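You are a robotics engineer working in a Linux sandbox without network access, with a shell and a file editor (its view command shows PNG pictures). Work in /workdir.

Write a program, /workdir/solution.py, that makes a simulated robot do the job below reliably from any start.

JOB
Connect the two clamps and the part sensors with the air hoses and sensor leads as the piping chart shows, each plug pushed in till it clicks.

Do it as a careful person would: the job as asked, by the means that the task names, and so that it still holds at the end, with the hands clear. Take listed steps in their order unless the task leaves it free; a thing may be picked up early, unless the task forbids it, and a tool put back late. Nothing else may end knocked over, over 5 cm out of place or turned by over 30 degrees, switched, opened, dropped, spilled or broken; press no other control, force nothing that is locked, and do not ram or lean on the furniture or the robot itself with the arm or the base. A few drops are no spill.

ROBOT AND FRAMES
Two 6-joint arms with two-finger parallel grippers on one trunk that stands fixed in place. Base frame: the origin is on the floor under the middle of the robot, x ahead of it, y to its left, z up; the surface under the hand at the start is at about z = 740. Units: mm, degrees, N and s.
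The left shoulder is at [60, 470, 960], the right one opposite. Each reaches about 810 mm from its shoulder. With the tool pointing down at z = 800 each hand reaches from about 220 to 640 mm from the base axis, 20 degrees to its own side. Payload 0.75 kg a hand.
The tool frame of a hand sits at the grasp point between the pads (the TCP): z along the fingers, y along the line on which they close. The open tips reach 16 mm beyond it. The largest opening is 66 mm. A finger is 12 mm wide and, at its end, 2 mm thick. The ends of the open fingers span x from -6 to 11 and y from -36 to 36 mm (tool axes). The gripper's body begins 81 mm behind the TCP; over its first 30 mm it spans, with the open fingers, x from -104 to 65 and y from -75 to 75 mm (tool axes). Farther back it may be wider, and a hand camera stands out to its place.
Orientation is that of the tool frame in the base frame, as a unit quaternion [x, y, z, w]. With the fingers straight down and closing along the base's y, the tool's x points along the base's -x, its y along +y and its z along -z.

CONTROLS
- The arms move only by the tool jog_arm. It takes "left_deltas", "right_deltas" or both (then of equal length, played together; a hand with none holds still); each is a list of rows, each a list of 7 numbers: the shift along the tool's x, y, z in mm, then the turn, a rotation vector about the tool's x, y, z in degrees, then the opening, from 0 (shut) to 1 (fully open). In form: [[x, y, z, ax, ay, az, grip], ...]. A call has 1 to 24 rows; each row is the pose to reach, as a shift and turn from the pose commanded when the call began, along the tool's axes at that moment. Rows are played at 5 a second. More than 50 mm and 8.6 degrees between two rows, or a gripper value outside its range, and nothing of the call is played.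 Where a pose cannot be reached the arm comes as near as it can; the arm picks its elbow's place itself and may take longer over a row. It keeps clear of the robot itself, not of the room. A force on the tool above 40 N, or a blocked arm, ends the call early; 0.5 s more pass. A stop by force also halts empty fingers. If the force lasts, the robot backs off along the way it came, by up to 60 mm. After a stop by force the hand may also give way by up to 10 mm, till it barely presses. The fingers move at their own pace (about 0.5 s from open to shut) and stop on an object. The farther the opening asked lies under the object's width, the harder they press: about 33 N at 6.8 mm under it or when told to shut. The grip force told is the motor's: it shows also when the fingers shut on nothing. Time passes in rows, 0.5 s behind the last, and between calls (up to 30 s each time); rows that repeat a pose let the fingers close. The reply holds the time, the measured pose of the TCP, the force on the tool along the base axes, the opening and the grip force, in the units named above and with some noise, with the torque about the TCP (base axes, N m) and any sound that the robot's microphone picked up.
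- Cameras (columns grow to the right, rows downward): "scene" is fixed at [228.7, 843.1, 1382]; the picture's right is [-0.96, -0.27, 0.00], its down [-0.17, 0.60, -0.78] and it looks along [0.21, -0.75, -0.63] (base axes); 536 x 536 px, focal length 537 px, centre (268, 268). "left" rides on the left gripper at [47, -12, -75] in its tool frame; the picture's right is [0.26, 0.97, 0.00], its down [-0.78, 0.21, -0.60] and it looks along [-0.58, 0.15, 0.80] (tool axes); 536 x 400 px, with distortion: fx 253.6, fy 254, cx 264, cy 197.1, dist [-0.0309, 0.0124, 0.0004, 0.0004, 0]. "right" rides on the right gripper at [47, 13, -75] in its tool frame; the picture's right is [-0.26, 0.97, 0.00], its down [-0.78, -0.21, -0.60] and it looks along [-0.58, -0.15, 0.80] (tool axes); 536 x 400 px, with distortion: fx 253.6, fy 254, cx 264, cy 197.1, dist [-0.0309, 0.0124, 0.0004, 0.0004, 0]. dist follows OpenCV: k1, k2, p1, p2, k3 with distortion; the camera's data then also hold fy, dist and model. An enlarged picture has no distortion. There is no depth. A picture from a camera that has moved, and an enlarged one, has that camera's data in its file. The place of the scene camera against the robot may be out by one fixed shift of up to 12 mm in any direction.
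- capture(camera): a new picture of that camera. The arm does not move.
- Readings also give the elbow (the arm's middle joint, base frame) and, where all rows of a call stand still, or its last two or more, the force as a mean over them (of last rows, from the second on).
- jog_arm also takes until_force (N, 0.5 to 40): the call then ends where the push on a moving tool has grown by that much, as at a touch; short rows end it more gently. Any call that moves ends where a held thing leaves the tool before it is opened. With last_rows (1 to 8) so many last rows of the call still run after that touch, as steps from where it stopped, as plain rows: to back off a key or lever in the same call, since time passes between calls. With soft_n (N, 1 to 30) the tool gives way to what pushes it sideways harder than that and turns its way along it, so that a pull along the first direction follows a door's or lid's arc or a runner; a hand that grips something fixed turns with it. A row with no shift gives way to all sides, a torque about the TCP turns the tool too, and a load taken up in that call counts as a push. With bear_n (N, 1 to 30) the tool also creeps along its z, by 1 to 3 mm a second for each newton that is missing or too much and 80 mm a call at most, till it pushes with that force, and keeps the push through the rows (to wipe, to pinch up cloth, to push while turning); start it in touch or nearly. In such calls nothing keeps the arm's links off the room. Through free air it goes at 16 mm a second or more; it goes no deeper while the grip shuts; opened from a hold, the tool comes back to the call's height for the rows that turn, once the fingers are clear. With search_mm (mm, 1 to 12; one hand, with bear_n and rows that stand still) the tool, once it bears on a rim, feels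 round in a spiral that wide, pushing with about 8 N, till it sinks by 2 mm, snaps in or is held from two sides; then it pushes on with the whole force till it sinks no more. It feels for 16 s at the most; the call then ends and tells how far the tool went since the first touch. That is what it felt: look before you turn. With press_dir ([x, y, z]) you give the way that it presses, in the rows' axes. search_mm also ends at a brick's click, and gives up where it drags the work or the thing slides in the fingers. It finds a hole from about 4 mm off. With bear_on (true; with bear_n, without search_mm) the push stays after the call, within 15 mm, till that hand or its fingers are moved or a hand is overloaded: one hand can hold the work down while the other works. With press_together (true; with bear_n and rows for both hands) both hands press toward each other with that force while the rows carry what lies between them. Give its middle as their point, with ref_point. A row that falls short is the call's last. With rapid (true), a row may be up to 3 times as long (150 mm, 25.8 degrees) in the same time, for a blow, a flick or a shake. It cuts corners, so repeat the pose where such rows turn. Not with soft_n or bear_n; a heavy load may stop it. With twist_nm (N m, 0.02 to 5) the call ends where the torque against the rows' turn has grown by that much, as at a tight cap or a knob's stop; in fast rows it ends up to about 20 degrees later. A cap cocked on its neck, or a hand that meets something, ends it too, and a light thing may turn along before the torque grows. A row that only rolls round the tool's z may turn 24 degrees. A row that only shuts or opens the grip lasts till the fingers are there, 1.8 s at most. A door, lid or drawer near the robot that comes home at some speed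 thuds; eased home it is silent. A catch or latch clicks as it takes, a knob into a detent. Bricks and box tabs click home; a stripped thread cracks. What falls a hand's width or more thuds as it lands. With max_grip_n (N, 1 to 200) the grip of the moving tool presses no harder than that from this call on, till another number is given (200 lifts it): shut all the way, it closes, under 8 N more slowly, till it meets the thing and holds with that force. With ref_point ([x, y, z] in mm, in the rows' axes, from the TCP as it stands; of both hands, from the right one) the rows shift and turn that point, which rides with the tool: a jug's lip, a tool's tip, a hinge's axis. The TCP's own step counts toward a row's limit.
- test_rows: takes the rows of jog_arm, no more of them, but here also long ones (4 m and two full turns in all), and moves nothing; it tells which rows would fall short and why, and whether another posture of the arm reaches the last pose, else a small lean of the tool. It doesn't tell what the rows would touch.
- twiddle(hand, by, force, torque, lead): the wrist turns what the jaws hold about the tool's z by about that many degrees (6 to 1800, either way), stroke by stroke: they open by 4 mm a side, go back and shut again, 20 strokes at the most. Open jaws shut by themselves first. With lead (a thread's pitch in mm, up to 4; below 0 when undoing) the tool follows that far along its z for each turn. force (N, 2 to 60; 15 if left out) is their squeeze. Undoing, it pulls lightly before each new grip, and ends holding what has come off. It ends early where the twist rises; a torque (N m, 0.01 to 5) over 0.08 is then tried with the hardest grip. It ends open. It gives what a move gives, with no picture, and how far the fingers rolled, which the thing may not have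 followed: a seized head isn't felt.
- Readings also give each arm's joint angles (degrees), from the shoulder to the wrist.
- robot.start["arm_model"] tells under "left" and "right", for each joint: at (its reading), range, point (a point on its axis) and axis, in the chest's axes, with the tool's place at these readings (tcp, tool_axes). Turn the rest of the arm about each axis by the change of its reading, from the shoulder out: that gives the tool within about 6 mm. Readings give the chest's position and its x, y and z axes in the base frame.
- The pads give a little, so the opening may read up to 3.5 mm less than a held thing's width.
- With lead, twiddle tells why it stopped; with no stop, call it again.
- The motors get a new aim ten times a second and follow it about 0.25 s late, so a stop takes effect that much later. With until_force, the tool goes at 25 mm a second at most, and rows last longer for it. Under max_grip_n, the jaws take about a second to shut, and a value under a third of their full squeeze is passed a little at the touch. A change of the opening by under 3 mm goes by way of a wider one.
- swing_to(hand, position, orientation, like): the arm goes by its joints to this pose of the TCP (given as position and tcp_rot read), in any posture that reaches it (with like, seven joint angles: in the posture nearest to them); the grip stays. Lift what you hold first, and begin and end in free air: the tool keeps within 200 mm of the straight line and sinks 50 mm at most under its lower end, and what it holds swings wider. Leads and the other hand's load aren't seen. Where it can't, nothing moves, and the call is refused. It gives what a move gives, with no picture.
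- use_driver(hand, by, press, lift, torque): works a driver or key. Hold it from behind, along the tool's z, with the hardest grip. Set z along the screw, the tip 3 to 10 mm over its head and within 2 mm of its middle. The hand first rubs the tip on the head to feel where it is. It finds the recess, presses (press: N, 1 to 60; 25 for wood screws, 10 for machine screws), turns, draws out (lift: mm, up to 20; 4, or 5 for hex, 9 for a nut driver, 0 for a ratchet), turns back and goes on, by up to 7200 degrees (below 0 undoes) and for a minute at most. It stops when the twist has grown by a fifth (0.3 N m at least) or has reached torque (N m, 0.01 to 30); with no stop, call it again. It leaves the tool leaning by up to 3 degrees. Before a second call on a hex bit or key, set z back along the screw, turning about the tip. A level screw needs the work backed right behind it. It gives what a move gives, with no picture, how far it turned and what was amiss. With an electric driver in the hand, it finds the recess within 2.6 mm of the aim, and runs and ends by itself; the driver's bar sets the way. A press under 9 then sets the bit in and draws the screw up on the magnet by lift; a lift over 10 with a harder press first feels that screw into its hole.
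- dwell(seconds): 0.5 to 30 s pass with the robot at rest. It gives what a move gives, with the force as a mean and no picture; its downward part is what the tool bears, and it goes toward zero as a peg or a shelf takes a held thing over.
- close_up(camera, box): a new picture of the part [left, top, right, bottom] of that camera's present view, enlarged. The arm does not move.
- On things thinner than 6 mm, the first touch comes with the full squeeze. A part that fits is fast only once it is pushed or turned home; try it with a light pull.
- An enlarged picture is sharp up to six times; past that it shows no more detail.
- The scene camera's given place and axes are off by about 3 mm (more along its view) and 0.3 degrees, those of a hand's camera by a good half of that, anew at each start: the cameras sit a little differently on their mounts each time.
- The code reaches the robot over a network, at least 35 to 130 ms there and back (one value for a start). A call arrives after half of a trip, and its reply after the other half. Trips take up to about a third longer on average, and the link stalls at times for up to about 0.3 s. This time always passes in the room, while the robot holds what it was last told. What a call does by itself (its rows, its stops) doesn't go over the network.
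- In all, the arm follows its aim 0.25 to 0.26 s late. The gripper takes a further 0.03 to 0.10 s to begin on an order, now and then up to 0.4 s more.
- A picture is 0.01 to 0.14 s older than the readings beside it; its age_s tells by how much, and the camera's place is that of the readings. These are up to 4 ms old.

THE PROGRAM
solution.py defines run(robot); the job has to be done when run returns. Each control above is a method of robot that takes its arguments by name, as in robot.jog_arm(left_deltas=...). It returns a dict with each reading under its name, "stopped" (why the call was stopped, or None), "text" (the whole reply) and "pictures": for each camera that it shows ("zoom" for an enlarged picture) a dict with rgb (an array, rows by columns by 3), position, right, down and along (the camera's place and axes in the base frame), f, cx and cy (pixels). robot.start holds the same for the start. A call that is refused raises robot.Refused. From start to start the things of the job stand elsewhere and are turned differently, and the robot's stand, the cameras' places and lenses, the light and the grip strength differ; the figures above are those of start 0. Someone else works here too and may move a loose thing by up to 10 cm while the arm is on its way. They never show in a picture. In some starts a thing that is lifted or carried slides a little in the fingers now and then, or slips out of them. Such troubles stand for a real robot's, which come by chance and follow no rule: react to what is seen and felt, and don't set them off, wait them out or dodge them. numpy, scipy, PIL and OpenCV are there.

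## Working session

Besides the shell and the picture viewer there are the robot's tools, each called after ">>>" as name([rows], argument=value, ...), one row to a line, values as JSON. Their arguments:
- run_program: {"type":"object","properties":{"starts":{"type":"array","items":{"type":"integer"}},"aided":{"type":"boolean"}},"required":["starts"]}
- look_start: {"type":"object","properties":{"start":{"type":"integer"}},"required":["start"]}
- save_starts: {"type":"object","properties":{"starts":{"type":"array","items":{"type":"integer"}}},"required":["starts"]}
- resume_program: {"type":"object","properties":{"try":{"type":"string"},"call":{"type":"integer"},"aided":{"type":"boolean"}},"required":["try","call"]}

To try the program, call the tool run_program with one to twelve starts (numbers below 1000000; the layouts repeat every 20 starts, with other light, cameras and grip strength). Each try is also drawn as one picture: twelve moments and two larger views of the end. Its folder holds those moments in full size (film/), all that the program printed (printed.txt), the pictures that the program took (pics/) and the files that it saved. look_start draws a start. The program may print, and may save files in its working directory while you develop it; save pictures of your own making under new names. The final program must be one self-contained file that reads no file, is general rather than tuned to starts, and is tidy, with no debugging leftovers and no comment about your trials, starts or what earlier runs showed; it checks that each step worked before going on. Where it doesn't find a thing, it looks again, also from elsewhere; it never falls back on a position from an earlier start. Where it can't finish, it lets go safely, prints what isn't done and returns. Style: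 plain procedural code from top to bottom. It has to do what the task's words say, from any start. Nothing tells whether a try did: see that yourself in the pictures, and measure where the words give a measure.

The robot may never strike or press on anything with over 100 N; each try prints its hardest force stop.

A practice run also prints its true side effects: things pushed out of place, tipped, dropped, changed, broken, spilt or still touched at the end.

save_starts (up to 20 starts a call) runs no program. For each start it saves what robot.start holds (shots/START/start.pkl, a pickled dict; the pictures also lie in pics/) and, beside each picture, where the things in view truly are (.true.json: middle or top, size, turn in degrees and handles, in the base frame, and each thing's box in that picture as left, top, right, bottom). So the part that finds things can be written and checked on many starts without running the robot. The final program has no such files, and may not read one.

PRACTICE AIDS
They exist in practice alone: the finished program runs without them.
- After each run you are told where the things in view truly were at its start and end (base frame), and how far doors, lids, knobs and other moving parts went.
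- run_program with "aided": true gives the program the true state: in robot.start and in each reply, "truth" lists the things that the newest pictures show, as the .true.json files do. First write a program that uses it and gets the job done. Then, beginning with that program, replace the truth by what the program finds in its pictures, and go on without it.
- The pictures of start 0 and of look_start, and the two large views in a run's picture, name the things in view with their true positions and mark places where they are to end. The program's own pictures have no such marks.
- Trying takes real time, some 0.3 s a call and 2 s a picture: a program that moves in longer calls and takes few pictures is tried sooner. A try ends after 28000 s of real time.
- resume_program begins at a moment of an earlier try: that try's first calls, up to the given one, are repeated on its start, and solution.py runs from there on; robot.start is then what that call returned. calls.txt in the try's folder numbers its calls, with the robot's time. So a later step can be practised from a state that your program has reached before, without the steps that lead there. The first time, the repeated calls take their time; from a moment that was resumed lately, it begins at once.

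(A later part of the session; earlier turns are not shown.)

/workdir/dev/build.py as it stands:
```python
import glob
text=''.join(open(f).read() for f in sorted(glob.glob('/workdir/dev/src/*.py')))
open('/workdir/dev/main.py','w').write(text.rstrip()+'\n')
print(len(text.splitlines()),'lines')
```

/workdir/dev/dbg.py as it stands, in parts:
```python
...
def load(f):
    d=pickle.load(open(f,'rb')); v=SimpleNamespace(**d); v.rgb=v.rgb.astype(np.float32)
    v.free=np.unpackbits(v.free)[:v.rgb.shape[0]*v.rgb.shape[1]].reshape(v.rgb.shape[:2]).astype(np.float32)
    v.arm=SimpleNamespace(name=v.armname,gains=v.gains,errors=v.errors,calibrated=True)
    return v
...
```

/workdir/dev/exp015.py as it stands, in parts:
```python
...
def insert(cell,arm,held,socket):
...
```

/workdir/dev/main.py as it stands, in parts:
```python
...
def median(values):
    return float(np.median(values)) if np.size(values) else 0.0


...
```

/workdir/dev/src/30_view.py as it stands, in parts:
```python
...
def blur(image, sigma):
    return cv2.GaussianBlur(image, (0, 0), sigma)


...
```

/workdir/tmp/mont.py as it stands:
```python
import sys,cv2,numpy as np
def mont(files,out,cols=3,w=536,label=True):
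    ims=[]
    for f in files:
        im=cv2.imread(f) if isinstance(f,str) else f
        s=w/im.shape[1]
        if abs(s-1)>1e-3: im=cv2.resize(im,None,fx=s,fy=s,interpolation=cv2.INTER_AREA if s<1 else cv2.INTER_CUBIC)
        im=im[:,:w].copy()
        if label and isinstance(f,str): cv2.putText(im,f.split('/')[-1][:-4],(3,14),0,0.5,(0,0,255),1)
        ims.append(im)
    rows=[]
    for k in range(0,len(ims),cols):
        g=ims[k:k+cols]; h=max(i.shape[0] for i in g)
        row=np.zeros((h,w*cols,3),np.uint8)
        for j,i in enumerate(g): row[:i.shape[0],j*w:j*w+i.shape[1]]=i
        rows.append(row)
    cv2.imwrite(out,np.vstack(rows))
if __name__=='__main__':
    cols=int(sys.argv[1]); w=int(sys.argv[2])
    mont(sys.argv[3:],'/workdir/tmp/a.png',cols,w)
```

```bash
cd /workdir && cat dev/src/55_shapes.py dev/src/70_handle.py dev/src/90_run.py; cat dev/exp015.py; cat dev/dbg.py
```

```text
# ---------------------------------------------------------------- plugs and sockets seen from near by

STEM = {"yellow": 10.0, "blue": 14.0, "black": 14.0}
NUT_END, BODY_END, BOOT_END = 10.0, 28.0, 36.0  # behind the plug's shoulder


def solid_edges(sides, rings, roll=0.0):
    """Edges of a round or six-sided part with these rings (height, radius), the top one first.

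    A row holds a point on an edge, the edge's direction, the normals of its two faces, and 1 if it is sharp.
    """
    spokes = turn((roll + np.arange(sides + 1) * 2 * np.pi / sides)[:, None] * Z) @ X
    corners = np.array([spokes * radius + height * Z for height, radius in rings])
    flanks = unit(np.cross(np.diff(corners, axis=0)[:, 1:], np.diff(corners[1:], axis=1)))
    faces = [[Z] * sides, *flanks, [-Z] * sides]
    rows = []
    for ring, side in np.ndindex(len(rings), sides):
        edges = [(corners[ring, side + 1], faces[ring][side], 1)]
        if ring + 1 < len(rings):
            edges.append((corners[ring + 1, side], faces[ring + 1][side - 1], sides == 6))
        for end, face, sharp in edges:
            way = end - corners[ring, side]
            count = int(length(way) / (1.4 if sides == 6 else 0.7) + 0.3)
            rows += [np.r_[corners[ring, side] + way * (k + 0.5) / count, unit(way), faces[ring + 1][side], face, sharp]
                     for k in range(count)]
    return np.array(rows)


def plug_edges(colour):
    """A plug's edges. Its frame has the origin at the shoulder and z towards the tip."""
    stem, (round_radius, radius) = STEM[colour], (4.9, 8.82) if colour == "yellow" else (4.0, 9.0)
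    tip = solid_edges(40, [(stem, round_radius - 1.15), (stem - 1.2, round_radius), (0, round_radius)])
    grip = solid_edges(6, [(0, radius - 0.95), (-0.85, radius), (0.85 - NUT_END, radius), (-NUT_END, radius - 0.95),
                           (-0.85 - NUT_END, radius), (0.85 - BODY_END, radius), (-BODY_END, radius - 0.95)])
    boot = solid_edges(40, [(-BODY_END, 5.05), (-BOOT_END, 3.65)])
    return np.vstack([tip[tip[:, 2] > 2.5], grip, boot[boot[:, 2] < -BODY_END - 1.5]])


def socket_edges(name):
    """The edges of a socket's collar, hole and label, about the middle of its mouth."""
    lead = SOCKET_COLOUR[name] == "yellow"
    radius, half = 10.42 if lead else 10.5, 11 if len(name) == 1 else 17
    collar = solid_edges(48 if lead else 6, [(0, radius - 0.95), (-1, radius), (-7, radius)], np.radians(15))
    marks = [(spoke * (5.4 if lead else 4.4), np.cross(Z, spoke)) for spoke in turn(np.arange(32)[:, None] * np.pi / 16 * Z) @ X]
    for sign in (-1, 1):
        marks += [((6 * sign - 18, half * share, -6.9), Y) for share in np.linspace(-0.92, 0.92, 20)]
        marks += [((6 * share - 18, half * sign, -6.9), X) for share in np.linspace(-0.85, 0.85, 14)]
    return np.vstack([collar, [np.r_[point, way, Z, Z, 1] for point, way in marks]])


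PLUG_EDGES = {colour: plug_edges(colour) for colour in STEM}


def facing(edges, placed):
    """Those edges of a part, placed so in the camera's frame, that face the camera."""
    ways = inverse(placed)[:3, 3] - edges[:, :3]
    one, other = (ways * edges[:, 6:9]).sum(1) > 0, (ways * edges[:, 9:12]).sum(1) > 0
    return edges[np.where(edges[:, 12] > 0, one | other, one ^ other)]


def edge_spots(view, edges, placed):
    return edge_normals(view, apply(placed, edges[:, :3]), edges[:, 3:6] @ placed[:3, :3].T)


def track_part(view, image, edges, placed, spread, reaches=(8, 6, 4, 3, 2, 2)):
    """Fits a part's pose in the camera's frame to the picture's edges; gives it and the share of edges that fit."""
    first, prior = placed, np.diag(np.array(spread) ** -2.0)
    for reach in reaches:
        shown = facing(edges, placed)
        spots, normals = edge_spots(view, shown, placed)
        offsets = np.arange(-reach - 2, reach + 3)
        profiles = sample(image, spots[:, None] + offsets[:, None] * normals[:, None])
        strength = length(profiles[:, 2:] - profiles[:, :-2]) / (profiles.mean((1, 2))[:, None] + 30)
        misses, found = best_peaks(strength, offsets[1:-1], reach, 0.07, 0.3)
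        free = sample(view.free, spots) > 0.9
        pulls = edge_rates(view, apply(placed, shown[:, :3]), normals)[:, 3:] @ placed[:3, :3]
        rates = np.c_[np.cross(shown[:, :3], pulls), pulls]
        step, _ = robust_step(rates, misses, 0.3 * found * free, reach, prior, twist(inverse(first) @ placed))
        placed = placed @ untwist(step)
    fitting = found & free & (np.abs(misses - rates @ step) < 0.7)
    return placed, fitting.sum() / max(free.sum(), 0.6 * len(free))


def find_part(view, edges, guesses, span, spread, tries=6):
    """Seeks a part within so many mm of any of the guessed poses. Gives the fits (pose, share), the best first."""
    image, soft = blur(view.rgb, 0.7), blur(view.rgb, 2.0)
    slopes = [cv2.Sobel(soft, -1, *order, scale=0.5) / (soft.mean(2, keepdims=True) + 30) for order in ((1, 0), (0, 1))]
    tensor = np.dstack([(a * b).sum(2) * view.free for a, b in ((slopes[0],) * 2, slopes, (slopes[1],) * 2)])
    starts = []
    for placed in inverse(view.pose) @ guesses:
        shown = facing(edges, placed)
        spots, normals = edge_spots(view, shown[::len(shown) // 100 + 1], placed)
        scale = view.focal[0] / max(placed[2, 3], 50)
        count = int(span * scale / 3)
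        shifts = 3 * np.mgrid[-count:count + 1, -count:count + 1].reshape(2, -1).T
        values = sample(tensor, spots[:, None] + shifts)
        across_edge = (values * (normals[:, [0, 0, 1]] * normals[:, [0, 1, 1]] * [1, 2, 1])[:, None]).sum(2).clip(0)
        along_edge = (values[..., 0] + values[..., 2] - across_edge).clip(0)
        score = np.clip(np.sqrt(across_edge) - 2 * np.sqrt(along_edge), 0, 0.3).mean(0)
        for _ in range(2):
            at = score.argmax()
            starts.append((score[at], shifted(placed, np.r_[shifts[at] / scale, 0])))
            score = score * (length(shifts - shifts[at]) > 7)
    fits = [track_part(view, image, edges, start, spread) for _, start in sorted(starts, key=lambda s: -s[0])[:tries]]
    return [(view.pose @ placed, share) for placed, share in sorted(fits, key=lambda fit: -fit[1])]


def plug_frame(point, axis):
    upper, _ = across(axis)
    return pose(np.stack([upper, np.cross(axis, upper), axis], -1), point)


def swung(frame, axes, angles):
    """A plug's pose turned about the middle of its body: by each combination of the angles about these axes."""
    middle = apply(frame, -GRIP_BACK * Z)
    turns = np.eye(3)
    for axis, degrees in zip(axes, angles):
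        turns = (turn(np.radians(degrees)[:, None] * axis)[:, None] @ turns).reshape(-1, 3, 3)
    return pose(turns, middle - turns @ middle) @ frame


def cover(view, points):
    """Marks the part of the picture behind the hull of these points as hidden."""
    cv2.fillConvexPoly(view.free, cv2.convexHull(project(view, points).clip(-2000, 2000).round().astype(np.int32)), 0)


def see_held(view, held):
    """Measures anew how the plug sits in the fingers; tells whether it shows there."""
    arm, edges, spread = view.arm, PLUG_EDGES[held.colour], (0.15, 0.15, 0.2, 3, 3, 3)
    frame = arm.tool @ held.frame
    placed, share = track_part(view, blur(view.rgb, 0.7), edges, inverse(view.pose) @ frame, spread, (4, 3, 2, 2))
    fits = [(view.pose @ placed, share)]
    if share < max(0.9 * held.share, 0.5) or length(fits[0][0][:3, 3] - frame[:3, 3]) > 0.8:
        guesses = swung(frame, (frame[:3, 2], arm.tool[:3, 1]), ((-20, 0, 20), np.arange(-32, 33, 8)))
        fits += find_part(view, edges, guesses, 7, spread, 8)
    frame, held.share = max(fits, key=lambda fit: fit[1])
    if held.share > 0.3:
        held.frame = inverse(arm.tool) @ frame
    return held.share > 0.3


def see_socket(cell, view, name, guess, span, held):
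    """Where the socket's mouth is, going by the arm's readings, or None if it does not show."""
    frame = view.arm.tool @ held.frame
    edges = PLUG_EDGES[held.colour][:, :3]
    for part in (edges[edges[:, 2] > 0], edges[edges[:, 2] <= 0]):
        cover(view, apply(frame, part * (1.15, 1.15, 1.04)))
    guesses = pose(cell.plate[:3, :3], guess + np.array([[-0.5], [0], [0.5]]) * span * unit(guess - view.pose[:3, 3]))
    found, view.share = find_part(view, socket_edges(name), guesses, span, (0.008, 0.008, 0.008, 3, 3, 3))[0]
    return found[:3, 3] if view.share > 0.35 else None

# ---------------------------------------------------------------- taking a plug and pushing it in

GRIP_POINT = np.array([3.0, 0.0, 10.0])  # where the fingers hold a plug's body, in the tool's frame
GRIP_BACK = 17.0  # how far that place lies behind the plug's shoulder
PICK_OPENING, RELEASE_OPENING = 32.0, 27.0
STAND_OFF, HOVER = 45.0, 13.0
HEADINGS = np.arange(-60, 61, 10)


def grip_pose(point, axis, side, lean):
    """The tool holding a plug at that point. It comes from that side, at the angle lean to the plug's axis."""
    cos, sin = np.cos(np.radians(lean))[..., None], np.sin(np.radians(lean))[..., None]
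    forth, front = cos * axis - sin * side, sin * axis + cos * side
    rotation = np.stack([front, np.cross(forth, front), forth], -1)
    return pose(rotation, point - rotation @ GRIP_POINT)


def backed_off(tool, distance):
    return shifted(tool, -distance * tool[..., :3, 2])


def posture_cost(q, room):
    """Grows near the joints' limits and near a straight wrist."""
    return (np.where(room < 1.5, 1e3, np.maximum(0, 12 - room) / 8) + np.maximum(0, 0.3 - np.abs(q[..., 4])) * 6)


def nearness_cost(gap):
    return np.maximum(0, 8 - gap) * 0.15 + np.maximum(0, 2 - gap) * 1.5


def seat_options(cell, arm, point, axis, socket):
    """Tool poses that seat a plug held so, one for each heading and bend of the wrist: pose, posture and cost."""
    forth = unit(Z - axis * axis[2])
    upright = grip_pose(np.zeros(3), -Z, -turn((np.radians(HEADINGS) + cell.place[3])[:, None] * Z) @ X, np.array(90.0))
    tools = shifted(upright, socket_point(cell, socket) - upright[:, :3, 3]) @ inverse(
        pose(np.stack([axis, np.cross(forth, axis), forth], 1), point))
    cost = nearness_cost(clearance(cell, tools, RELEASE_OPENING)) + (HEADINGS / 30) ** 2
    options = []
    for branch in (1, -1):
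        q, room = backward(arm, np.array([tools, shifted(tools, 30 * Z)]), branch)
        options.append((tools, q[0], cost + posture_cost(q, room).max(0)))
    return [np.concatenate(column) for column in zip(*options)]


def plan_grip(cell, plug, socket, only=None):
    """The best way to take a plug so that it can be seated in that socket: arm, lean, side, posture and cost."""
    upper, level = across(plug.axis)
    rolls = np.radians(np.r_[-30:31:6, 45:316:15])
    sides = np.cos(rolls)[:, None] * upper + np.sin(rolls)[:, None] * level
    best = SimpleNamespace(cost=np.inf)
    for lean in (50.0, 56.0, 62.0, 68.0):
        tools = grip_pose(plug.point - GRIP_BACK * plug.axis, plug.axis, sides, np.array(lean))
        both = np.array([tools, backed_off(tools, STAND_OFF)])
        cost = nearness_cost(clearance(cell, both, PICK_OPENING).min(0)) + abs(lean - 58) / 25
        cost += 12 * tools[:, 2, 1] ** 2 + 4 * np.maximum(0, tools[:, 2, 2] + 0.5)
        axis = np.array([np.sin(np.radians(lean)), 0, np.cos(np.radians(lean))])
        for arm in [only] if only else cell.arms.values():
            _, seat_q, seat_cost = seat_options(cell, arm, GRIP_POINT + GRIP_BACK * axis, axis, socket)
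            for branch in (1, -1):
                q, room = backward(arm, both, branch)
                total = cost + posture_cost(q, room).max(0) + (1.5 if only else 0.1) * joint_travel(arm.true_q, q[1])
                total += (seat_cost + 0.4 * joint_travel(q[0][:, None], seat_q)).min(1)
                at = total.argmin()
                if total[at] < best.cost:
                    best = SimpleNamespace(cost=total[at], arm=arm, lean=lean, side=sides[at], q=q[1, at], tool=tools[at])
    return best


def settle(cell, arm, goal, tolerance, tries=3):
    """Moves till the grip point is that near to where the goal has it."""
    for _ in range(tries):
        if length(apply(arm.tool, GRIP_POINT) - apply(goal, GRIP_POINT)) < tolerance:
            break
        nudge(cell, arm, goal)


def carry(cell, arm, held, socket):
    """Lifts the plug, turns it upright and brings it to its socket from the front."""
    tools, q, cost = seat_options(cell, arm, held.frame[:3, 3], held.frame[:3, 2], socket)
    at = (cost + 0.4 * joint_travel(arm.true_q, q)).argmin()
    if cost[at] > 100:
        raise Trouble("the socket is out of reach for this hold")
    hover = shifted(tools[at], (STEM[held.colour] + HOVER) * Z)
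    porch = shifted(hover, 25 * Z - (SOCKETS[socket][0] + 105) * cell.plate[:3, 0])
    hover_q = polish(arm, q[at], hover, rounds=8)
    porch_q = np.clip(polish(arm, hover_q, porch, rounds=8), *arm.limits.T)
    for height in (850, 875, 900, 930):
        up, over = raised(arm, arm.true_q, height), raised(arm, porch_q, height)
        if clearance(cell, forward(arm, joint_path(arm, up, over, 20)), 16).min() > 12:
            break
    drive(cell, arm, [up, over, porch_q, hover_q], 22)
    return tools[at]


def tip_of(arm, held):
    return apply(arm.tool @ held.frame, STEM[held.colour] * Z)


def inch(cell, arm, held, target, rows=1, free=True):
    """Brings the plug's tip to the target, upright. Turning a joint back is inexact, so it is avoided if that will do."""
    _, points, axes = chain(arm, arm.true_q)
    tip, axis = tip_of(arm, held), (arm.tool @ held.frame)[:3, 2]
    sweeps = np.cross(axes, tip - points)
    weights = np.array([1, 1, 0.5, 18, 18, 4])
    rates, miss = np.c_[sweeps, axes] * weights, np.r_[target - tip, np.cross(axis, -Z)] * weights
    offers = []
    for used in np.ndindex((2,) * 6):
        active = rates * np.array(used)[:, None]
        change = np.linalg.solve(active @ active.T + 30 * np.eye(6), active @ miss)
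        doubt = length(sweeps) * used * np.where(change * arm.sides > 0, 0.0004, 0.0015)
        offers.append((((miss - change @ rates) ** 2).sum() + (doubt ** 2).sum(), change))
    change = min(offers, key=lambda offer: offer[0])[1]
    follow(cell, arm, arm.q + np.linspace(0, 1, rows + 1)[1:, None] * change, 100, free)


def upright(arm, held, target):
    """The tool pose nearest to the present one that has the plug upright with its tip at the target."""
    axis = (arm.tool @ held.frame)[:3, 2]
    rotation = turn(unit(np.cross(axis, -Z)) * np.arccos(np.clip(-axis[2], -1, 1))) @ arm.tool[:3, :3]
    return pose(rotation, target - rotation @ apply(held.frame, STEM[held.colour] * Z))


def socket_view(cell, arm):
    middle = 264 + SIDES[arm.name] * 8
    return take_view(cell, arm, [middle - 120, 0, middle + 120, 177])


def withdraw(cell, arm):
    """Lets go of a plug at the plate and backs out to the front."""
    set_opening(cell, arm, RELEASE_OPENING)
    back = backed_off(arm.tool, 45)
    depth = apply(inverse(cell.plate), back[:3, 3])[0]
    front = shifted(back, 15 * Z - (depth + 125) * cell.plate[:3, 0])
    back_q = np.clip(polish(arm, arm.true_q, back, rounds=8), *arm.limits.T)
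    drive(cell, arm, [back_q, np.clip(polish(arm, back_q, front, rounds=8), *arm.limits.T)], 20)


def new_cell(robot):
    start = robot.start
    cell = SimpleNamespace(robot=robot, arms={name: new_arm(start, name) for name in SIDES}, seated={},
                           sightings={name: [] for name in SIDES}, place=np.array([540, 0, TABLE, 0.0]))
    cell.plate = plate_pose(cell.place)
    take_reply(cell, start)
    for name, arm in cell.arms.items():
        picture = start["pictures"][name]
        axes = Rotation.from_matrix(np.array([picture["right"], picture["down"], picture["along"]]).T).as_matrix()
        arm.mount = inverse(forward(arm, arm.q)) @ pose(axes, picture["position"])
        arm.focal, arm.centre = picture["f"], np.array([picture["cx"], picture["cy"]])
    return cell
import sys; sys.path.insert(0,'/workdir/dev')
from dbg import *
def take(cell,p,socket):
    c=p.colour; g=M.plan_grip(cell,p,socket); arm=g.arm
    log('PICK',c,socket,apply(inverse(cell.plate),p.point),'axis',p.axis.round(2).tolist(),'cost',round(g.cost,1),arm.name,g.lean,g.side.round(2).tolist())
    if g.cost>50: raise Trouble('no plan')
    M.make_way(cell,arm); arm.opening=FULL_OPENING; M.travel(cell,arm,g.q)
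    S.tag='pre '+c; v=M.close_view(cell,arm,p.point-10*p.axis,80)
    F=plug_frame(p.point,p.axis); ray=unit(p.point-v.pose[:3,3])
    W,s=find_part(v,PLUG_EDGES[c],swung(F,(p.axis,ray),((0,20,40),(-10,-5,0,5,10))),14,(0.2,0.2,0.2,5,5,5))[0]
    log('near',s,W[:3,3]-p.point); point,axis=W[:3,3],W[:3,2]
    tool=grip_pose(point-GRIP_BACK*axis,axis,unit(g.side-axis*(g.side@axis)),np.array(g.lean))
    arm.opening=PICK_OPENING; M.nudge(cell,arm,backed_off(tool,18)); M.nudge(cell,arm,tool,8,False)
    held=SimpleNamespace(colour=c,frame=inverse(arm.tool)@W,share=1); log('before',held.frame[:3,3]-GRIP_BACK*held.frame[:3,2]-GRIP_POINT); held.frame[1,3]=0
    M.set_opening(cell,arm,0.0)
    M.nudge(cell,arm,shifted(arm.tool,40*Z),15)
    S.tag='held '+c; v=M.socket_view(cell,arm)
    if not M.see_held(v,held): raise Trouble('missed')
    return arm,held
def look(cell,arm,held,socket,mouth,span,tag):
    S.tag=tag+' '+held.colour; v=M.socket_view(cell,arm); M.see_held(v,held); m=M.see_socket(cell,v,socket,mouth,span,held)
    return mouth if m is None else m
def insert(cell,arm,held,socket):
    mouth=socket_point(cell,socket)
    for attempt in range(3):
        mouth=look(cell,arm,held,socket,mouth,8,'hover')
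        M.nudge(cell,arm,upright(arm,held,mouth+8*Z),8)
        M.inch(cell,arm,held,mouth+5*Z)
        mouth=look(cell,arm,held,socket,mouth,4,'low')
        for h in (3,1.5,1,1,1):
            M.inch(cell,arm,held,mouth+h*Z)
            if h<2 and length((tip_of(arm,held)-mouth)[:2])<0.5: break
        M.inch(cell,arm,held,mouth-4*Z,2,False)
        mouth=look(cell,arm,held,socket,mouth,3,'in')
        if (tip_of(arm,held)-mouth)[2]<-2:
            for extra in (0,4,8,12,16):
                M.inch(cell,arm,held,mouth-(STEM[held.colour]+extra)*Z,3,False)
                heard=cell.reply.get('heard')
                look(cell,arm,held,socket,mouth,3,'push')
                if heard and 'snap' in str(heard): return True
        M.nudge(cell,arm,shifted(arm.tool,(mouth[2]+12-tip_of(arm,held)[2])*Z),8)
    return False
def run(robot):
    watchdog(1200); hook()
    cell=M.new_cell(Proxy(robot))
    for arm in cell.arms.values(): M.learn_arm(cell,arm)
    dump_state(cell)
    for sname,c,dev,mid in (CHART[0],CHART[4],CHART[6]):
        side=SIDES[sname]
        for socket in (dev,mid):
          try:
            pts=apply(cell.plate,np.mgrid[-290:-19:30,0:521:40,8:9].reshape(3,-1).T*[1,side,1])
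            S.tag='survey'; views=M.survey(cell,pts,2)
            scene(cell,socket.replace(' ',''),apply(cell.plate,np.array([-80,side*220,60])),650)
            lines=[l for cc,l in truth_lines(S.truth)+sum([truth_lines(v.truth) for v in views],[]) if cc==c and len(l)==2]
            loc=lambda p: apply(inverse(cell.plate),p.point)*[1,side,1]
            if socket==dev:
                lines=[l for l in lines if all(p.tilt>20 for p in l) and loc(l[0])[1]+loc(l[1])[1]>0]
                l=max(lines,key=lambda l:loc(l[0])[0]+loc(l[1])[0]); p=min(l,key=lambda p:loc(p)[1])
            else:
                l=[l for l in lines if min(length(p.point-socket_point(cell,dev)) for p in l)<12][0]; p=max(l,key=lambda p:length(p.point-socket_point(cell,dev)))
            arm,held=take(cell,p,socket); M.carry(cell,arm,held,socket); dump_state(cell); pickle.dump(held,open(f'held{S.calls:04d}.pkl','wb'))
            ok=insert(cell,arm,held,socket); log('RESULT',socket,ok)
            if not ok: return
            cell.seated[socket]=c; M.withdraw(cell,arm)
          except (Trouble,IndexError,ValueError,AttributeError) as e:
            log('TROUBLE',repr(e)); scene(cell,'trouble')
            for arm in cell.arms.values():
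                if arm.opening<20: M.set_opening(cell,arm,30)
            break
    for arm in cell.arms.values(): M.park(cell,arm)
    scene(cell,'end',apply(cell.plate,np.array([0,0,100])),750); print(cell.seated)
"""dev helpers: logging wrappers"""
import sys,os,pickle,time,threading,copy
import numpy as np
import main as M
from main import *
np.set_printoptions(suppress=True,precision=1,linewidth=200)
def watchdog(sec):
    def f():
        print('WATCHDOG'); sys.stdout.flush(); os._exit(3)
    t=threading.Timer(sec,f); t.daemon=True; t.start()
S=SimpleNamespace(n=0,calls=0,truth=None,log=None,tag='',t0=time.time())
def log(*a):
    if S.log is None: S.log=open('log.txt','w')
    print(f'[c{S.calls} v{S.n} {time.time()-S.t0:.0f}s]',*a,file=S.log); S.log.flush()
class Proxy:
    def __init__(s,robot): s._r=robot; s.start=robot.start; s.Refused=robot.Refused
    def __getattr__(s,name):
        f=getattr(s._r,name)
        def g(**kw):
            S.calls+=1; r=f(**kw)
            if r.get('truth'): S.truth=r['truth']['things'] if isinstance(r['truth'],dict) else r['truth']
            if r.get('stopped') or r.get('heard'): log('  reply',name,r.get('stopped'),'| heard',r.get('heard'),[v for k,v in r.items() if 'went since' in k])
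            return r
        return g
def strip(view):
    d={k:v for k,v in vars(view).items() if k in('q','mount','focal','centre','bend','pose','rims','name','truth','tag','tool','plate','seated')}
    d['rgb']=view.rgb.astype(np.uint8); d['armname']=view.arm.name; d['gains']=view.arm.gains; d['errors']=view.arm.errors.copy()
    d['free']=np.packbits(view.free>0.5)
    return d
def save(view): pickle.dump(strip(view),open(f'v{view.name:03d}.pkl','wb'))
def load(f):
    d=pickle.load(open(f,'rb')); v=SimpleNamespace(**d); v.rgb=v.rgb.astype(np.float32)
    v.free=np.unpackbits(v.free)[:v.rgb.shape[0]*v.rgb.shape[1]].reshape(v.rgb.shape[:2]).astype(np.float32)
    v.arm=SimpleNamespace(name=v.armname,gains=v.gains,errors=v.errors,calibrated=True)
    return v
def hook():
    tv,sp,dr=M.take_view,M.sight_plate,M.drive
    def take_view(cell,arm,box=None):
        S.truth=None; v=tv(cell,arm,box); S.n+=1; v.name=S.n; v.truth=S.truth; v.tag=S.tag; v.tool=arm.tool.copy(); v.plate=cell.plate.copy(); v.seated=list(cell.seated); save(v); return v
    def sight_plate(cell,view):
        old=view.pose.copy(); t=time.process_time(); ok=sp(cell,view); d=twist(inverse(old)@view.pose); view.plate=cell.plate.copy()
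        log('  sight',view.arm.name,'rims',view.rims,ok,'moved',np.degrees(d[:3]).round(2).tolist(),d[3:].round(1).tolist(),f'{time.process_time()-t:.1f}s'); save(view); return ok
    def drive(cell,arm,postures,pace=40.0,free=True):
        a=arm.tool[:3,3].copy(); dr(cell,arm,postures,pace,free); g=forward(arm,postures[-1])
        log('  drive',arm.name,g[:3,3].round().tolist(),'len',round(length(g[:3,3]-a)),'err',(arm.tool[:3,3]-g[:3,3]).round(1).tolist(),'dq',np.degrees(arm.true_q-postures[-1]).round(2).tolist(),'q',np.degrees(arm.true_q).round().tolist(),'F',cell.reply[arm.name+'_wrist_force'])
    jg,ic,sh,ss=M.jog,M.inch,M.see_held,M.see_socket; S.jogs=open('jogs.pkl','wb')
    def jog(cell,arm,aims,**o):
        r=jg(cell,arm,aims,**o); pickle.dump((S.calls,arm.name,arm.q,polish(arm,arm.q,aims[-1],rounds=6),r[arm.name+'_wrist_force'],r[arm.name+'_moment'],r['time'],S.tag,arm.lags.copy()),S.jogs); S.jogs.flush(); return r
    def inch(cell,arm,held,target,*a,**k):
        q0=arm.q; ic(cell,arm,held,target,*a,**k); ax=(arm.tool@held.frame)[:3,2]
        log('   inch h',round(target[2]-S.mouth[2],1),'err',(tip_of(arm,held)-target).round(1).tolist(),'tilt',np.degrees(ax[:2]).round(1).tolist(),'dq',np.degrees(arm.q-q0).round(2).tolist(),'F',cell.reply[arm.name+'_wrist_force'])
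    def see_held(view,held):
        ok=sh(view,held); a=held.frame[:3,2]; log('  held',round(held.share,2),apply(held.frame,STEM[held.colour]*Z),np.degrees([np.arctan2(a[0],a[2]),a[1]]),'w',view.arm.width); return ok
    def see_socket(cell,view,name,guess,span,held):
        m=ss(cell,view,name,guess,span,held); log('  socket',round(view.share,2),None if m is None else (m-socket_point(cell,name),'TIP',tip_of(view.arm,held)-m))
        if m is not None: S.mouth=m
        return m
    S.mouth=np.zeros(3)
    M.take_view,M.sight_plate,M.drive,M.jog,M.inch,M.see_held,M.see_socket=take_view,sight_plate,drive,jog,inch,see_held,see_socket
def truth_lines(t):
    """[(colour,[plug,plug])], plug: point (shoulder), axis"""
    out=[]; t=t or []
    for k,x in enumerate(t):
        if 'corners' in x and 'plug' not in x['name'] and x['name'].split()[0] in STEM:
            c=x['name'].split()[0]; ps=[]
            for y in t[k+1:k+3]:
                if 'plug' not in y['name']: break
                ce=np.array(y['centre'],float); co=np.array(x['corners'],float); half=y['size'][2]/2
                d=length(co-ce); e=co[np.abs(d-(half-2)).argmin()]; a=unit(ce-e)
                if np.abs(d-(half-2)).min()>5: continue
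                ct=np.cos(np.radians(y['tilt'])); 
                if abs(ct)<0.9: a=np.r_[unit(a[:2])*np.sqrt(1-ct*ct),-ct]
                ps.append(SimpleNamespace(colour=c,axis=a,point=ce+a*(half-STEM[c]),centre=ce,tilt=y['tilt']))
            out.append((c,ps))
    return out
def scene(cell,name,around=None,size=None):
    p0=cell.robot.start['pictures']['scene']
    if around is None: r=cell.robot.capture(camera='scene'); p=r['pictures']['scene']
    else:
        d=np.array(around)-p0['position']; z=d@p0['along']; u=p0['cx']+p0['f']*(d@p0['right'])/z; v=p0['cy']+p0['f']*(d@p0['down'])/z; h=min(267,p0['f']*size/2/z)
        u=np.clip(u,h,536-h); v=np.clip(v,h,536-h)
        r=cell.robot.close_up(camera='scene',box=[float(u-h),float(v-h),float(u+h),float(v+h)]); p=r['pictures']['zoom']
    cv2.imwrite(f's{S.calls:04d}_{name}.png',p['rgb'][:,:,::-1])
def dump_state(cell):
    pickle.dump((cell.sightings,cell.place,{n:(a.errors,a.gains) for n,a in cell.arms.items()},cell.seated),open(f'state{S.calls:04d}.pkl','wb'))
def load_state(cell,f):
    cell.sightings,cell.place,d,cell.seated=pickle.load(open(f,'rb')); cell.plate=plate_pose(cell.place)
    for n,a in cell.arms.items(): a.errors,a.gains=d[n]; a.calibrated=True
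    take_reply(cell,cell.reply)
def jogs(run):
    f=open(f'/workdir/runs/{run}/jogs.pkl','rb'); out=[]
    while True:
        try: out.append(pickle.load(f))
        except EOFError: return out
def resume(robot,run,call):
    import glob
    st=pickle.load(open(f'/workdir/shots/{int(run.split("start")[1])%20}/start.pkl','rb')); now=robot.start
    P=Proxy(robot); P.start=st; cell=M.new_cell(P); cell.reply={**st,**now}
    for a in cell.arms.values(): a.aim=None
    last=lambda pat:[f for f in sorted(glob.glob(f'/workdir/runs/{run}/{pat}*.pkl')) if int(f[-8:-4])<=call][-1]
    load_state(cell,last('state'))
    for c,name,q,aq,F,Mo,t,tag,lags in jogs(run):
        if c<=call: a=cell.arms[name]; a.aim=forward(a,aq); a.lags=lags; arm=a
    for a in cell.arms.values(): a.opening=0.0 if a.width<20 else FULL_OPENING
    try: held=pickle.load(open(last('held'),'rb'))
    except IndexError: held=None
    return cell,arm,held
```

```bash
cd /workdir && cat tmp/v.py; ls runs/; ls runs/015_start5 | head -30; python3 tmp/v.py 2 1500 015_start5:11,12,24,25
```

```text
import sys,pickle,cv2,glob
sys.path.insert(0,'/workdir/tmp')
from mont import mont
cols=int(sys.argv[1]); w=int(sys.argv[2]); ims=[]
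for a in sys.argv[3:]:
    if ':' in a: run,a=a.split(':')
    for n in a.split(','):
        if n.startswith('s'):
            f=glob.glob(f'/workdir/runs/{run}/s{int(n[1:]):04d}*.png')[0]; im=cv2.imread(f); t=f.split('/')[-1][:-4]
        else:
            p=pickle.load(open(f'/workdir/runs/{run}/v{int(n):03d}.pkl','rb')); im=p['rgb'][:,:,::-1].copy(); t=f"{n} {p['armname'][0]} {p['tag']}"
        cv2.putText(im,f"{run[-2:]} {t}",(3,14),0,0.5,(0,0,255),1); ims.append(im)
mont(ims,'/workdir/tmp/a.png',cols,w)
002_start2
003_start2
004_start0
005_start0
006_start0
007_start0
008_start0
009_start0
010_start0
010_start20
011_start0
011_start1
011_start14
011_start19
011_start2
011_start3
011_start5
011_start6
012_start0
012_start10
012_start5
013_start0
013_start5
014_start0
014_start5
015_start0
015_start10
015_start5
016_start0
017_start5
018_start10
calls.txt
film
film.png
held0040.pkl
held0089.pkl
held0122.pkl
held0177.pkl
jogs.pkl
log.txt
pics
printed.txt
s0030_leftPART.png
s0073_B.png
s0074_trouble.png
s0079_leftSHUT.png
s0113_1.png
s0168_leftOPEN.png
s0239_trouble.png
s0241_end.png
solution.py
state0024.pkl
state0040.pkl
state0089.pkl
state0122.pkl
state0177.pkl
v001.pkl
v002.pkl
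v003.pkl
v004.pkl
v005.pkl
```

View /workdir/tmp/a.png

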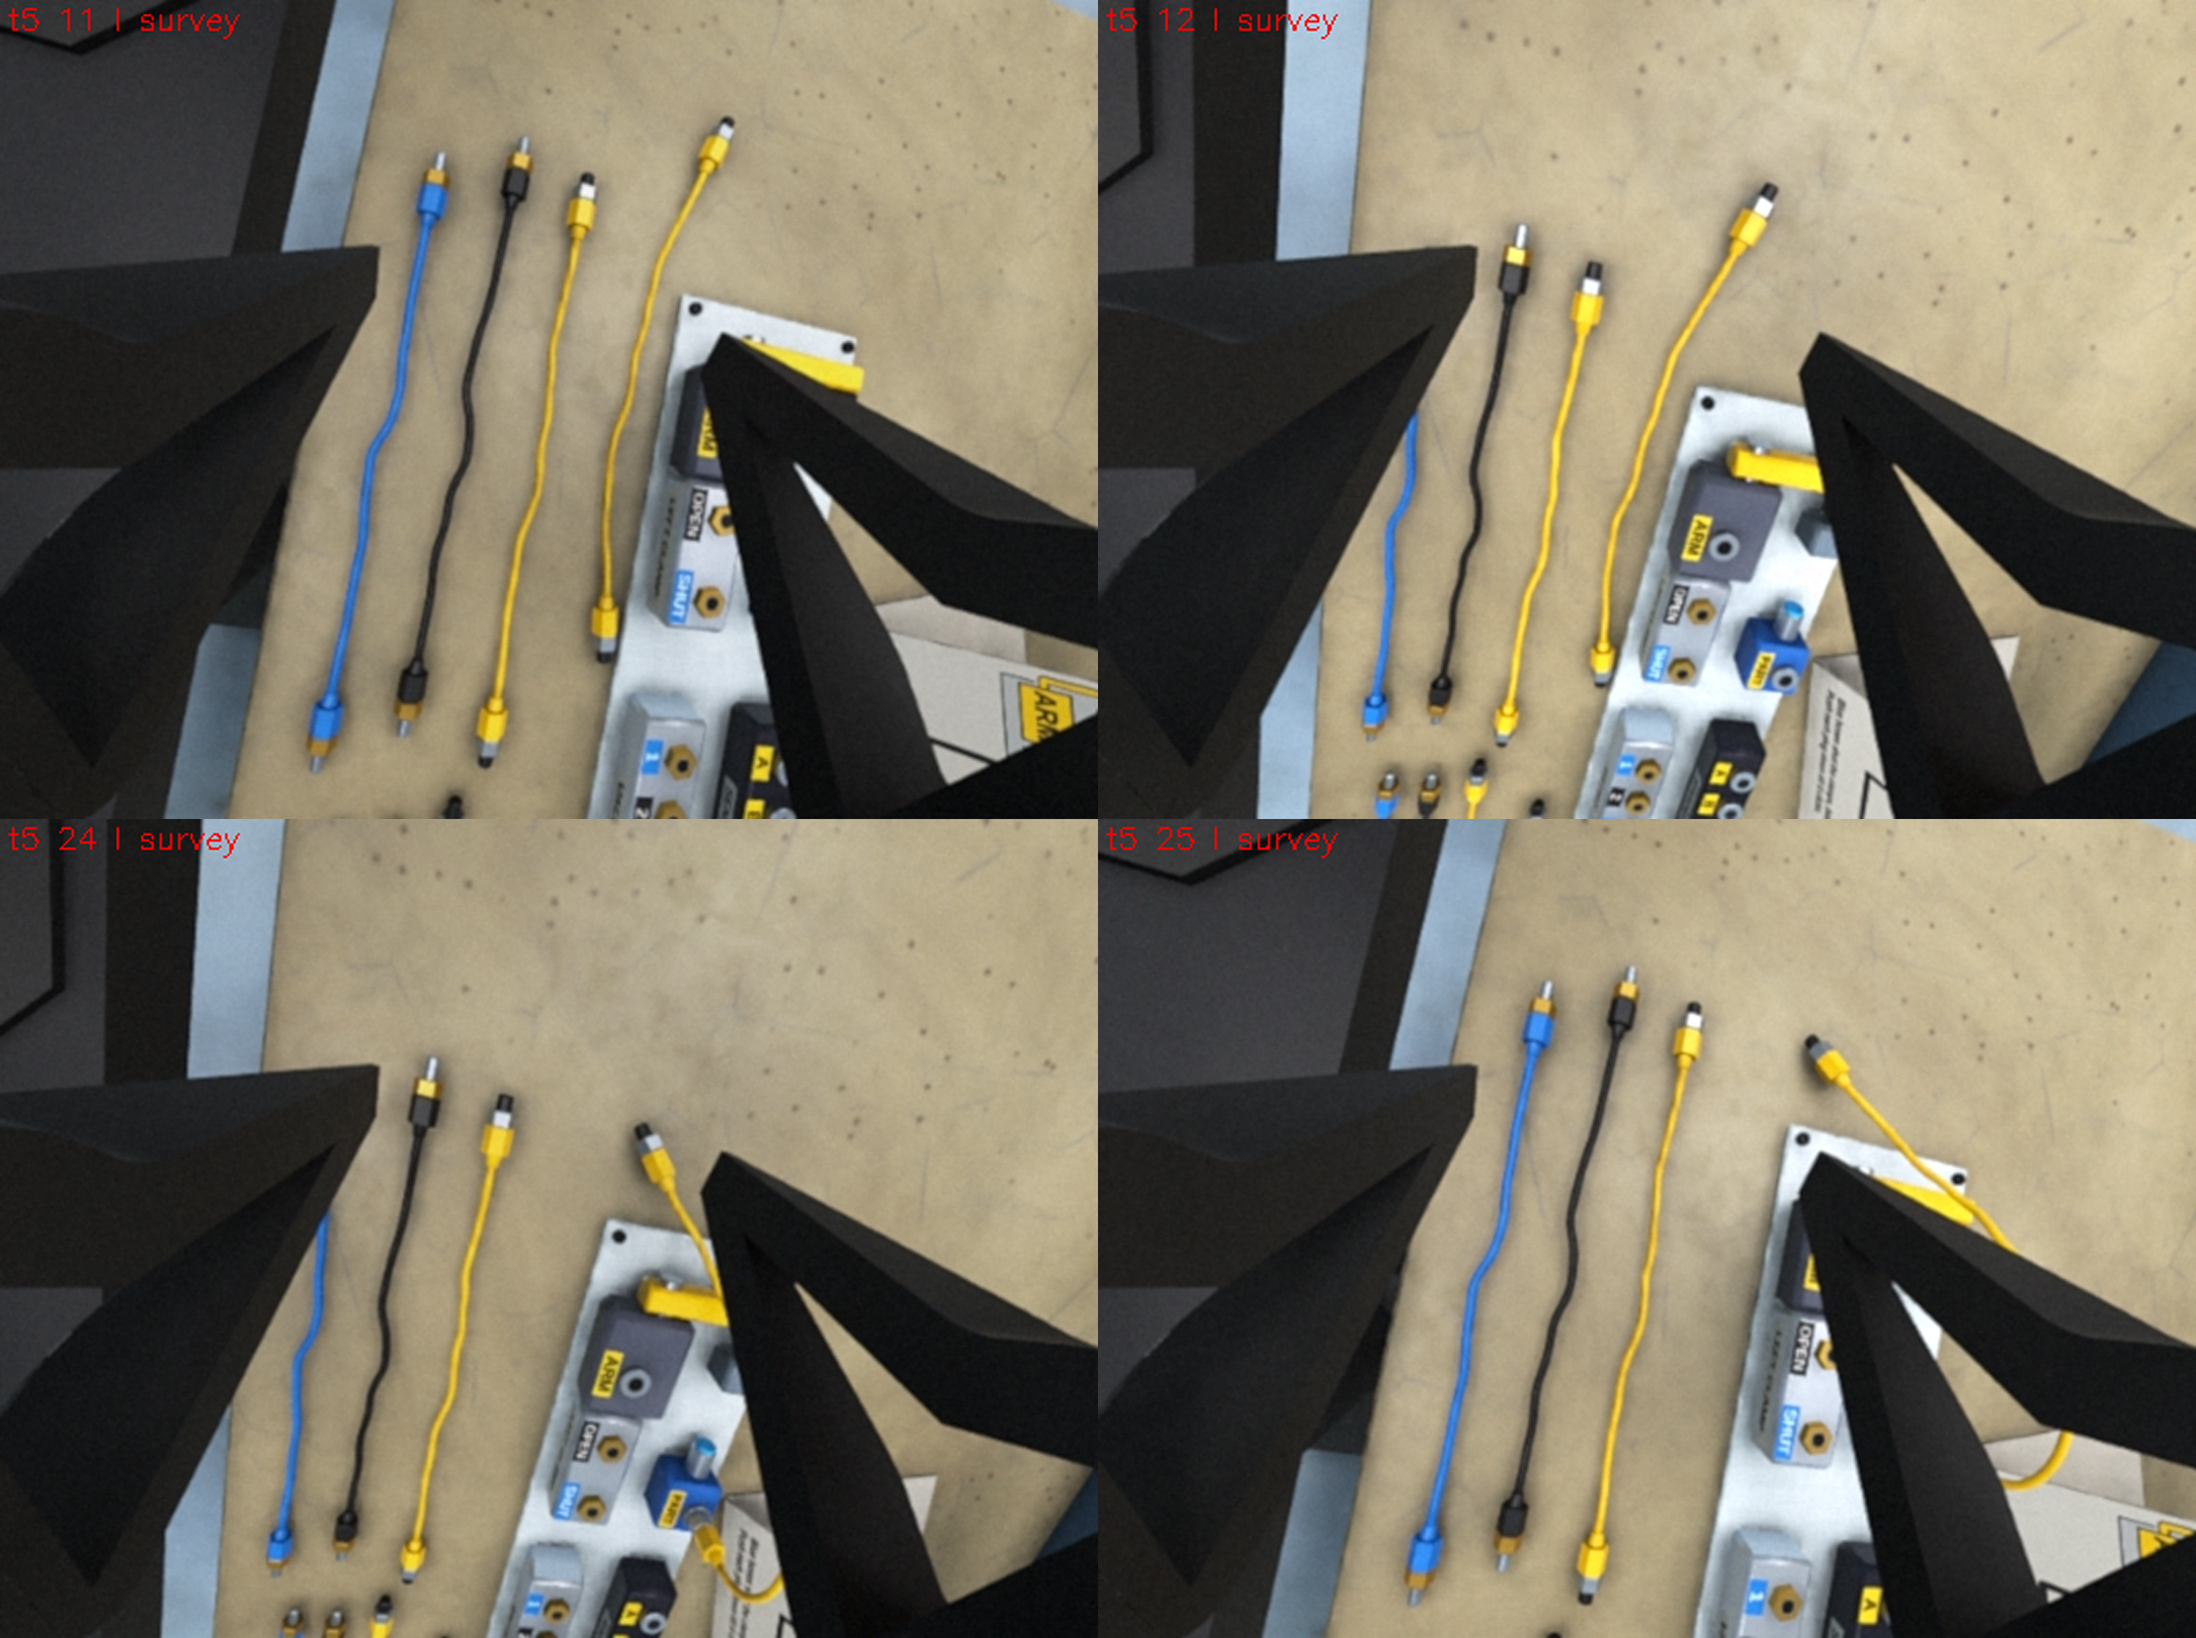

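```bash
cd /workdir && cat tmp/mont.py && cat > tmp/t6.py <<'E'
import sys,glob; sys.path.insert(0,'/workdir/dev'); sys.path.insert(0,'/workdir/tmp')
from dbg import *
for r in sorted(glob.glob('runs/01[1-5]_*')):
    out=[]
    for f in sorted(glob.glob(r+'/v*.pkl')):
        d=pickle.load(open(f,'rb'))
        if d['rgb'].shape[:2]==(400,536) and abs(d['focal'][0]-253)<40: out.append(f"{d['name']}{d['armname'][0]}:{d['tag'][:6]}:{d.get('rims')}")
    print(r,' '.join(out))
E
timeout 100 python3 tmp/t6.py
```

```text
import sys,cv2,numpy as np
def mont(files,out,cols=3,w=536,label=True):
    ims=[]
    for f in files:
        im=cv2.imread(f) if isinstance(f,str) else f
        s=w/im.shape[1]
        if abs(s-1)>1e-3: im=cv2.resize(im,None,fx=s,fy=s,interpolation=cv2.INTER_AREA if s<1 else cv2.INTER_CUBIC)
        im=im[:,:w].copy()
        if label and isinstance(f,str): cv2.putText(im,f.split('/')[-1][:-4],(3,14),0,0.5,(0,0,255),1)
        ims.append(im)
    rows=[]
    for k in range(0,len(ims),cols):
        g=ims[k:k+cols]; h=max(i.shape[0] for i in g)
        row=np.zeros((h,w*cols,3),np.uint8)
        for j,i in enumerate(g): row[:i.shape[0],j*w:j*w+i.shape[1]]=i
        rows.append(row)
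    cv2.imwrite(out,np.vstack(rows))
if __name__=='__main__':
    cols=int(sys.argv[1]); w=int(sys.argv[2])
    mont(sys.argv[3:],'/workdir/tmp/a.png',cols,w)
runs/011_start0 1l::53 2l::296 3l::343 4l::268 5l::413 6l::306 7l::305 8r::206 9r::341 10r::264 11r::416 12r::330 13r::310 14r:survey:86 15r:survey:108 16r:survey:198 18l:survey:146 19l:survey:249 20l:survey:182
runs/011_start1 1l::35 2l::167 3l::234
runs/011_start14 1l::52 2l::309 3l::278 4l::419 5l::308 6r::274 7r::355 8r::262 9r::417 10r::321 11r:survey:84 12r:survey:110 13r:survey:110 15l:survey:211 16l:survey:140 17l:survey:0
runs/011_start19 1l::44 2l::51 3l::46 4l::345 5l::277
runs/011_start2 1l::263 2l::321 3l::234 4l::384 5l::288 6r::131 7r::279 8r::404 9r::299 10r:survey:93 11r:survey:131 12r:survey:77 14l:survey:131 15l:survey:229 16l:survey:189
runs/011_start3 1l::57 2l::188 3l::256
runs/011_start5 1l::198 2l::326 3l::243 4l::401 5l::309 6l::300 7r::216 8r::343 9r::243 10r::391 11r::302 12r::294 13r:survey:96 14r:survey:100 15r:survey:193 17l:survey:145 18l:survey:251 19l:survey:195
runs/011_start6 1l::75 2l::164 3l::258
runs/012_start0 1l::493 2l::309 3l::433 4l::376 5l::442 6r::494 7r::314 8r::436 9r::416 10r::318 11l:survey:320 12l:survey:213 24r:survey:302 25r:survey:225 26l:survey:211 27l:survey:161 28r:survey:301 29r:survey:224 30l:survey:220 31l:survey:147 33r:survey:269 34r:survey:216 46l:survey:296 47l:survey:215 56l:after :None 57l:survey:176 58l:survey:93 59l:survey:251
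runs/012_start10 1l::375 2l::264 3l::404 4l::373 5l::395 6r::398 7r::387 8r::436 9r::296 10r::325 11l:survey:235 12l:survey:65 24r:survey:89 25r:survey:232 26l:survey:198 27l:survey:58 30r:survey:73 31r:survey:235 32l:survey:208 33l:survey:62 45r:survey:64 46r:survey:214 49l:survey:200 50l:survey:64 62r:survey:76 63r:survey:233
runs/012_start5 1l::503 2l::313 3l::402 4l::358 5l::449 6r::477 7r::307 8r::427 9r::355 10r::430 11l:survey:280 12l:survey:164 24r:survey:228 25r:survey:67 26l:survey:277 27l:survey:168 39r:survey:207 40r:survey:169 41l:survey:259 42l:survey:171 44r:survey:212 45r:survey:167 54r:after :None 55r:survey:145 56r:survey:153 57r:survey:218 64l:survey:89 65l:survey:225 77r:survey:215 78r:survey:146
runs/013_start0 
runs/013_start5 
runs/014_start0 
runs/014_start5 
runs/015_start0 1l::492 2l::289 3l::433 4l::372 5l::440 6r::480 7r::320 8r::426 9r::443 10r::474 11l:survey:313 12l:survey:218
runs/015_start10 1l::374 2l::264 3l::405 4l::360 5l::387 6r::414 7r::376 8r::435 9r::302 10r::319 11l:survey:231 12l:survey:63 25l:survey:122 26l:survey:167 48l:survey:155 49l:survey:165 65l:survey:120 66l:survey:147
runs/015_start5 1l::508 2l::311 3l::399 4l::362 5l::437 6r::407 7r::231 8r::287 9r::351 10r::292 11l:survey:97 12l:survey:220 24l:survey:178 25l:survey:68 26l:survey:64 27l:survey:221 37l:survey:118 38l:survey:136 54l:survey:114 55l:survey:136 77l:survey:77
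```

```bash
cd /workdir && cat > dev/src/60_plugs.py <<'E'

# ---------------------------------------------------------------- finding plugs and following their lines

BRASS, STEEL = 3, 4
PARTS = {"yellow": (0, STEEL, 2), "blue": (1, BRASS, STEEL), "black": (2, BRASS, STEEL)}  # body, nut, stem


def ramp(values, low, high):
    return np.clip((values - low) / (high - low), 0, 1)


def materials(view):
    """How much each pixel looks yellow, blue, black, like brass and like steel."""
    red, _, blue = cv2.split(blur(view.rgb * view.arm.gains.astype(np.float32), 0.6))
    bright, cool = np.maximum(red, blue), (blue - red) / (blue + red + 20)
    table = max(median(bright[(np.abs(cool + 0.13) < 0.06) & (view.free > 0) & (bright > 80)]), 100)
    black = ramp(bright / table, 0.62, 0.38) * ramp(np.abs(cool), 0.4, 0.22)
    return np.dstack([ramp(cool, -0.26, -0.45) * ramp(bright / table, 0.45, 0.7), ramp(cool, 0.15, 0.35), black,
                      ramp(cool, -0.19, -0.32), ramp(cool, -0.11, -0.04) * ramp(cool, 0.3, 0.2) * (1 - black)])
E
python3 dev/build.py; cat > tmp/t7.py <<'E'
import sys,glob; sys.path.insert(0,'/workdir/dev'); sys.path.insert(0,'/workdir/tmp')
from dbg import *
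from mont import mont
ims=[]
for r,n in (('011_start14',11),('011_start14',16),('011_start2',11),('011_start2',15),('012_start0',24),('012_start10',26),('015_start5',55),('011_start19',4)):
    v=load(f'runs/{r}/v{n:03d}.pkl'); m=materials(v)
    col=np.array([[0,220,255],[255,80,0],[-130,-130,-130],[0,0,0],[120,120,120]],np.float32)
    im=130+m@col; im[...,0]-=130*m[...,3]; im[...,2]+=100*(m[...,3]-m[...,0]); im=np.clip(im,0,255)*(0.5+0.5*v.free[...,None])
    ims+=[v.rgb[:,:,::-1].astype(np.uint8),im.astype(np.uint8)]
mont(ims,'tmp/a.png',4,500)
E
timeout 100 python3 tmp/t7.py
```

```text
1010 lines
```

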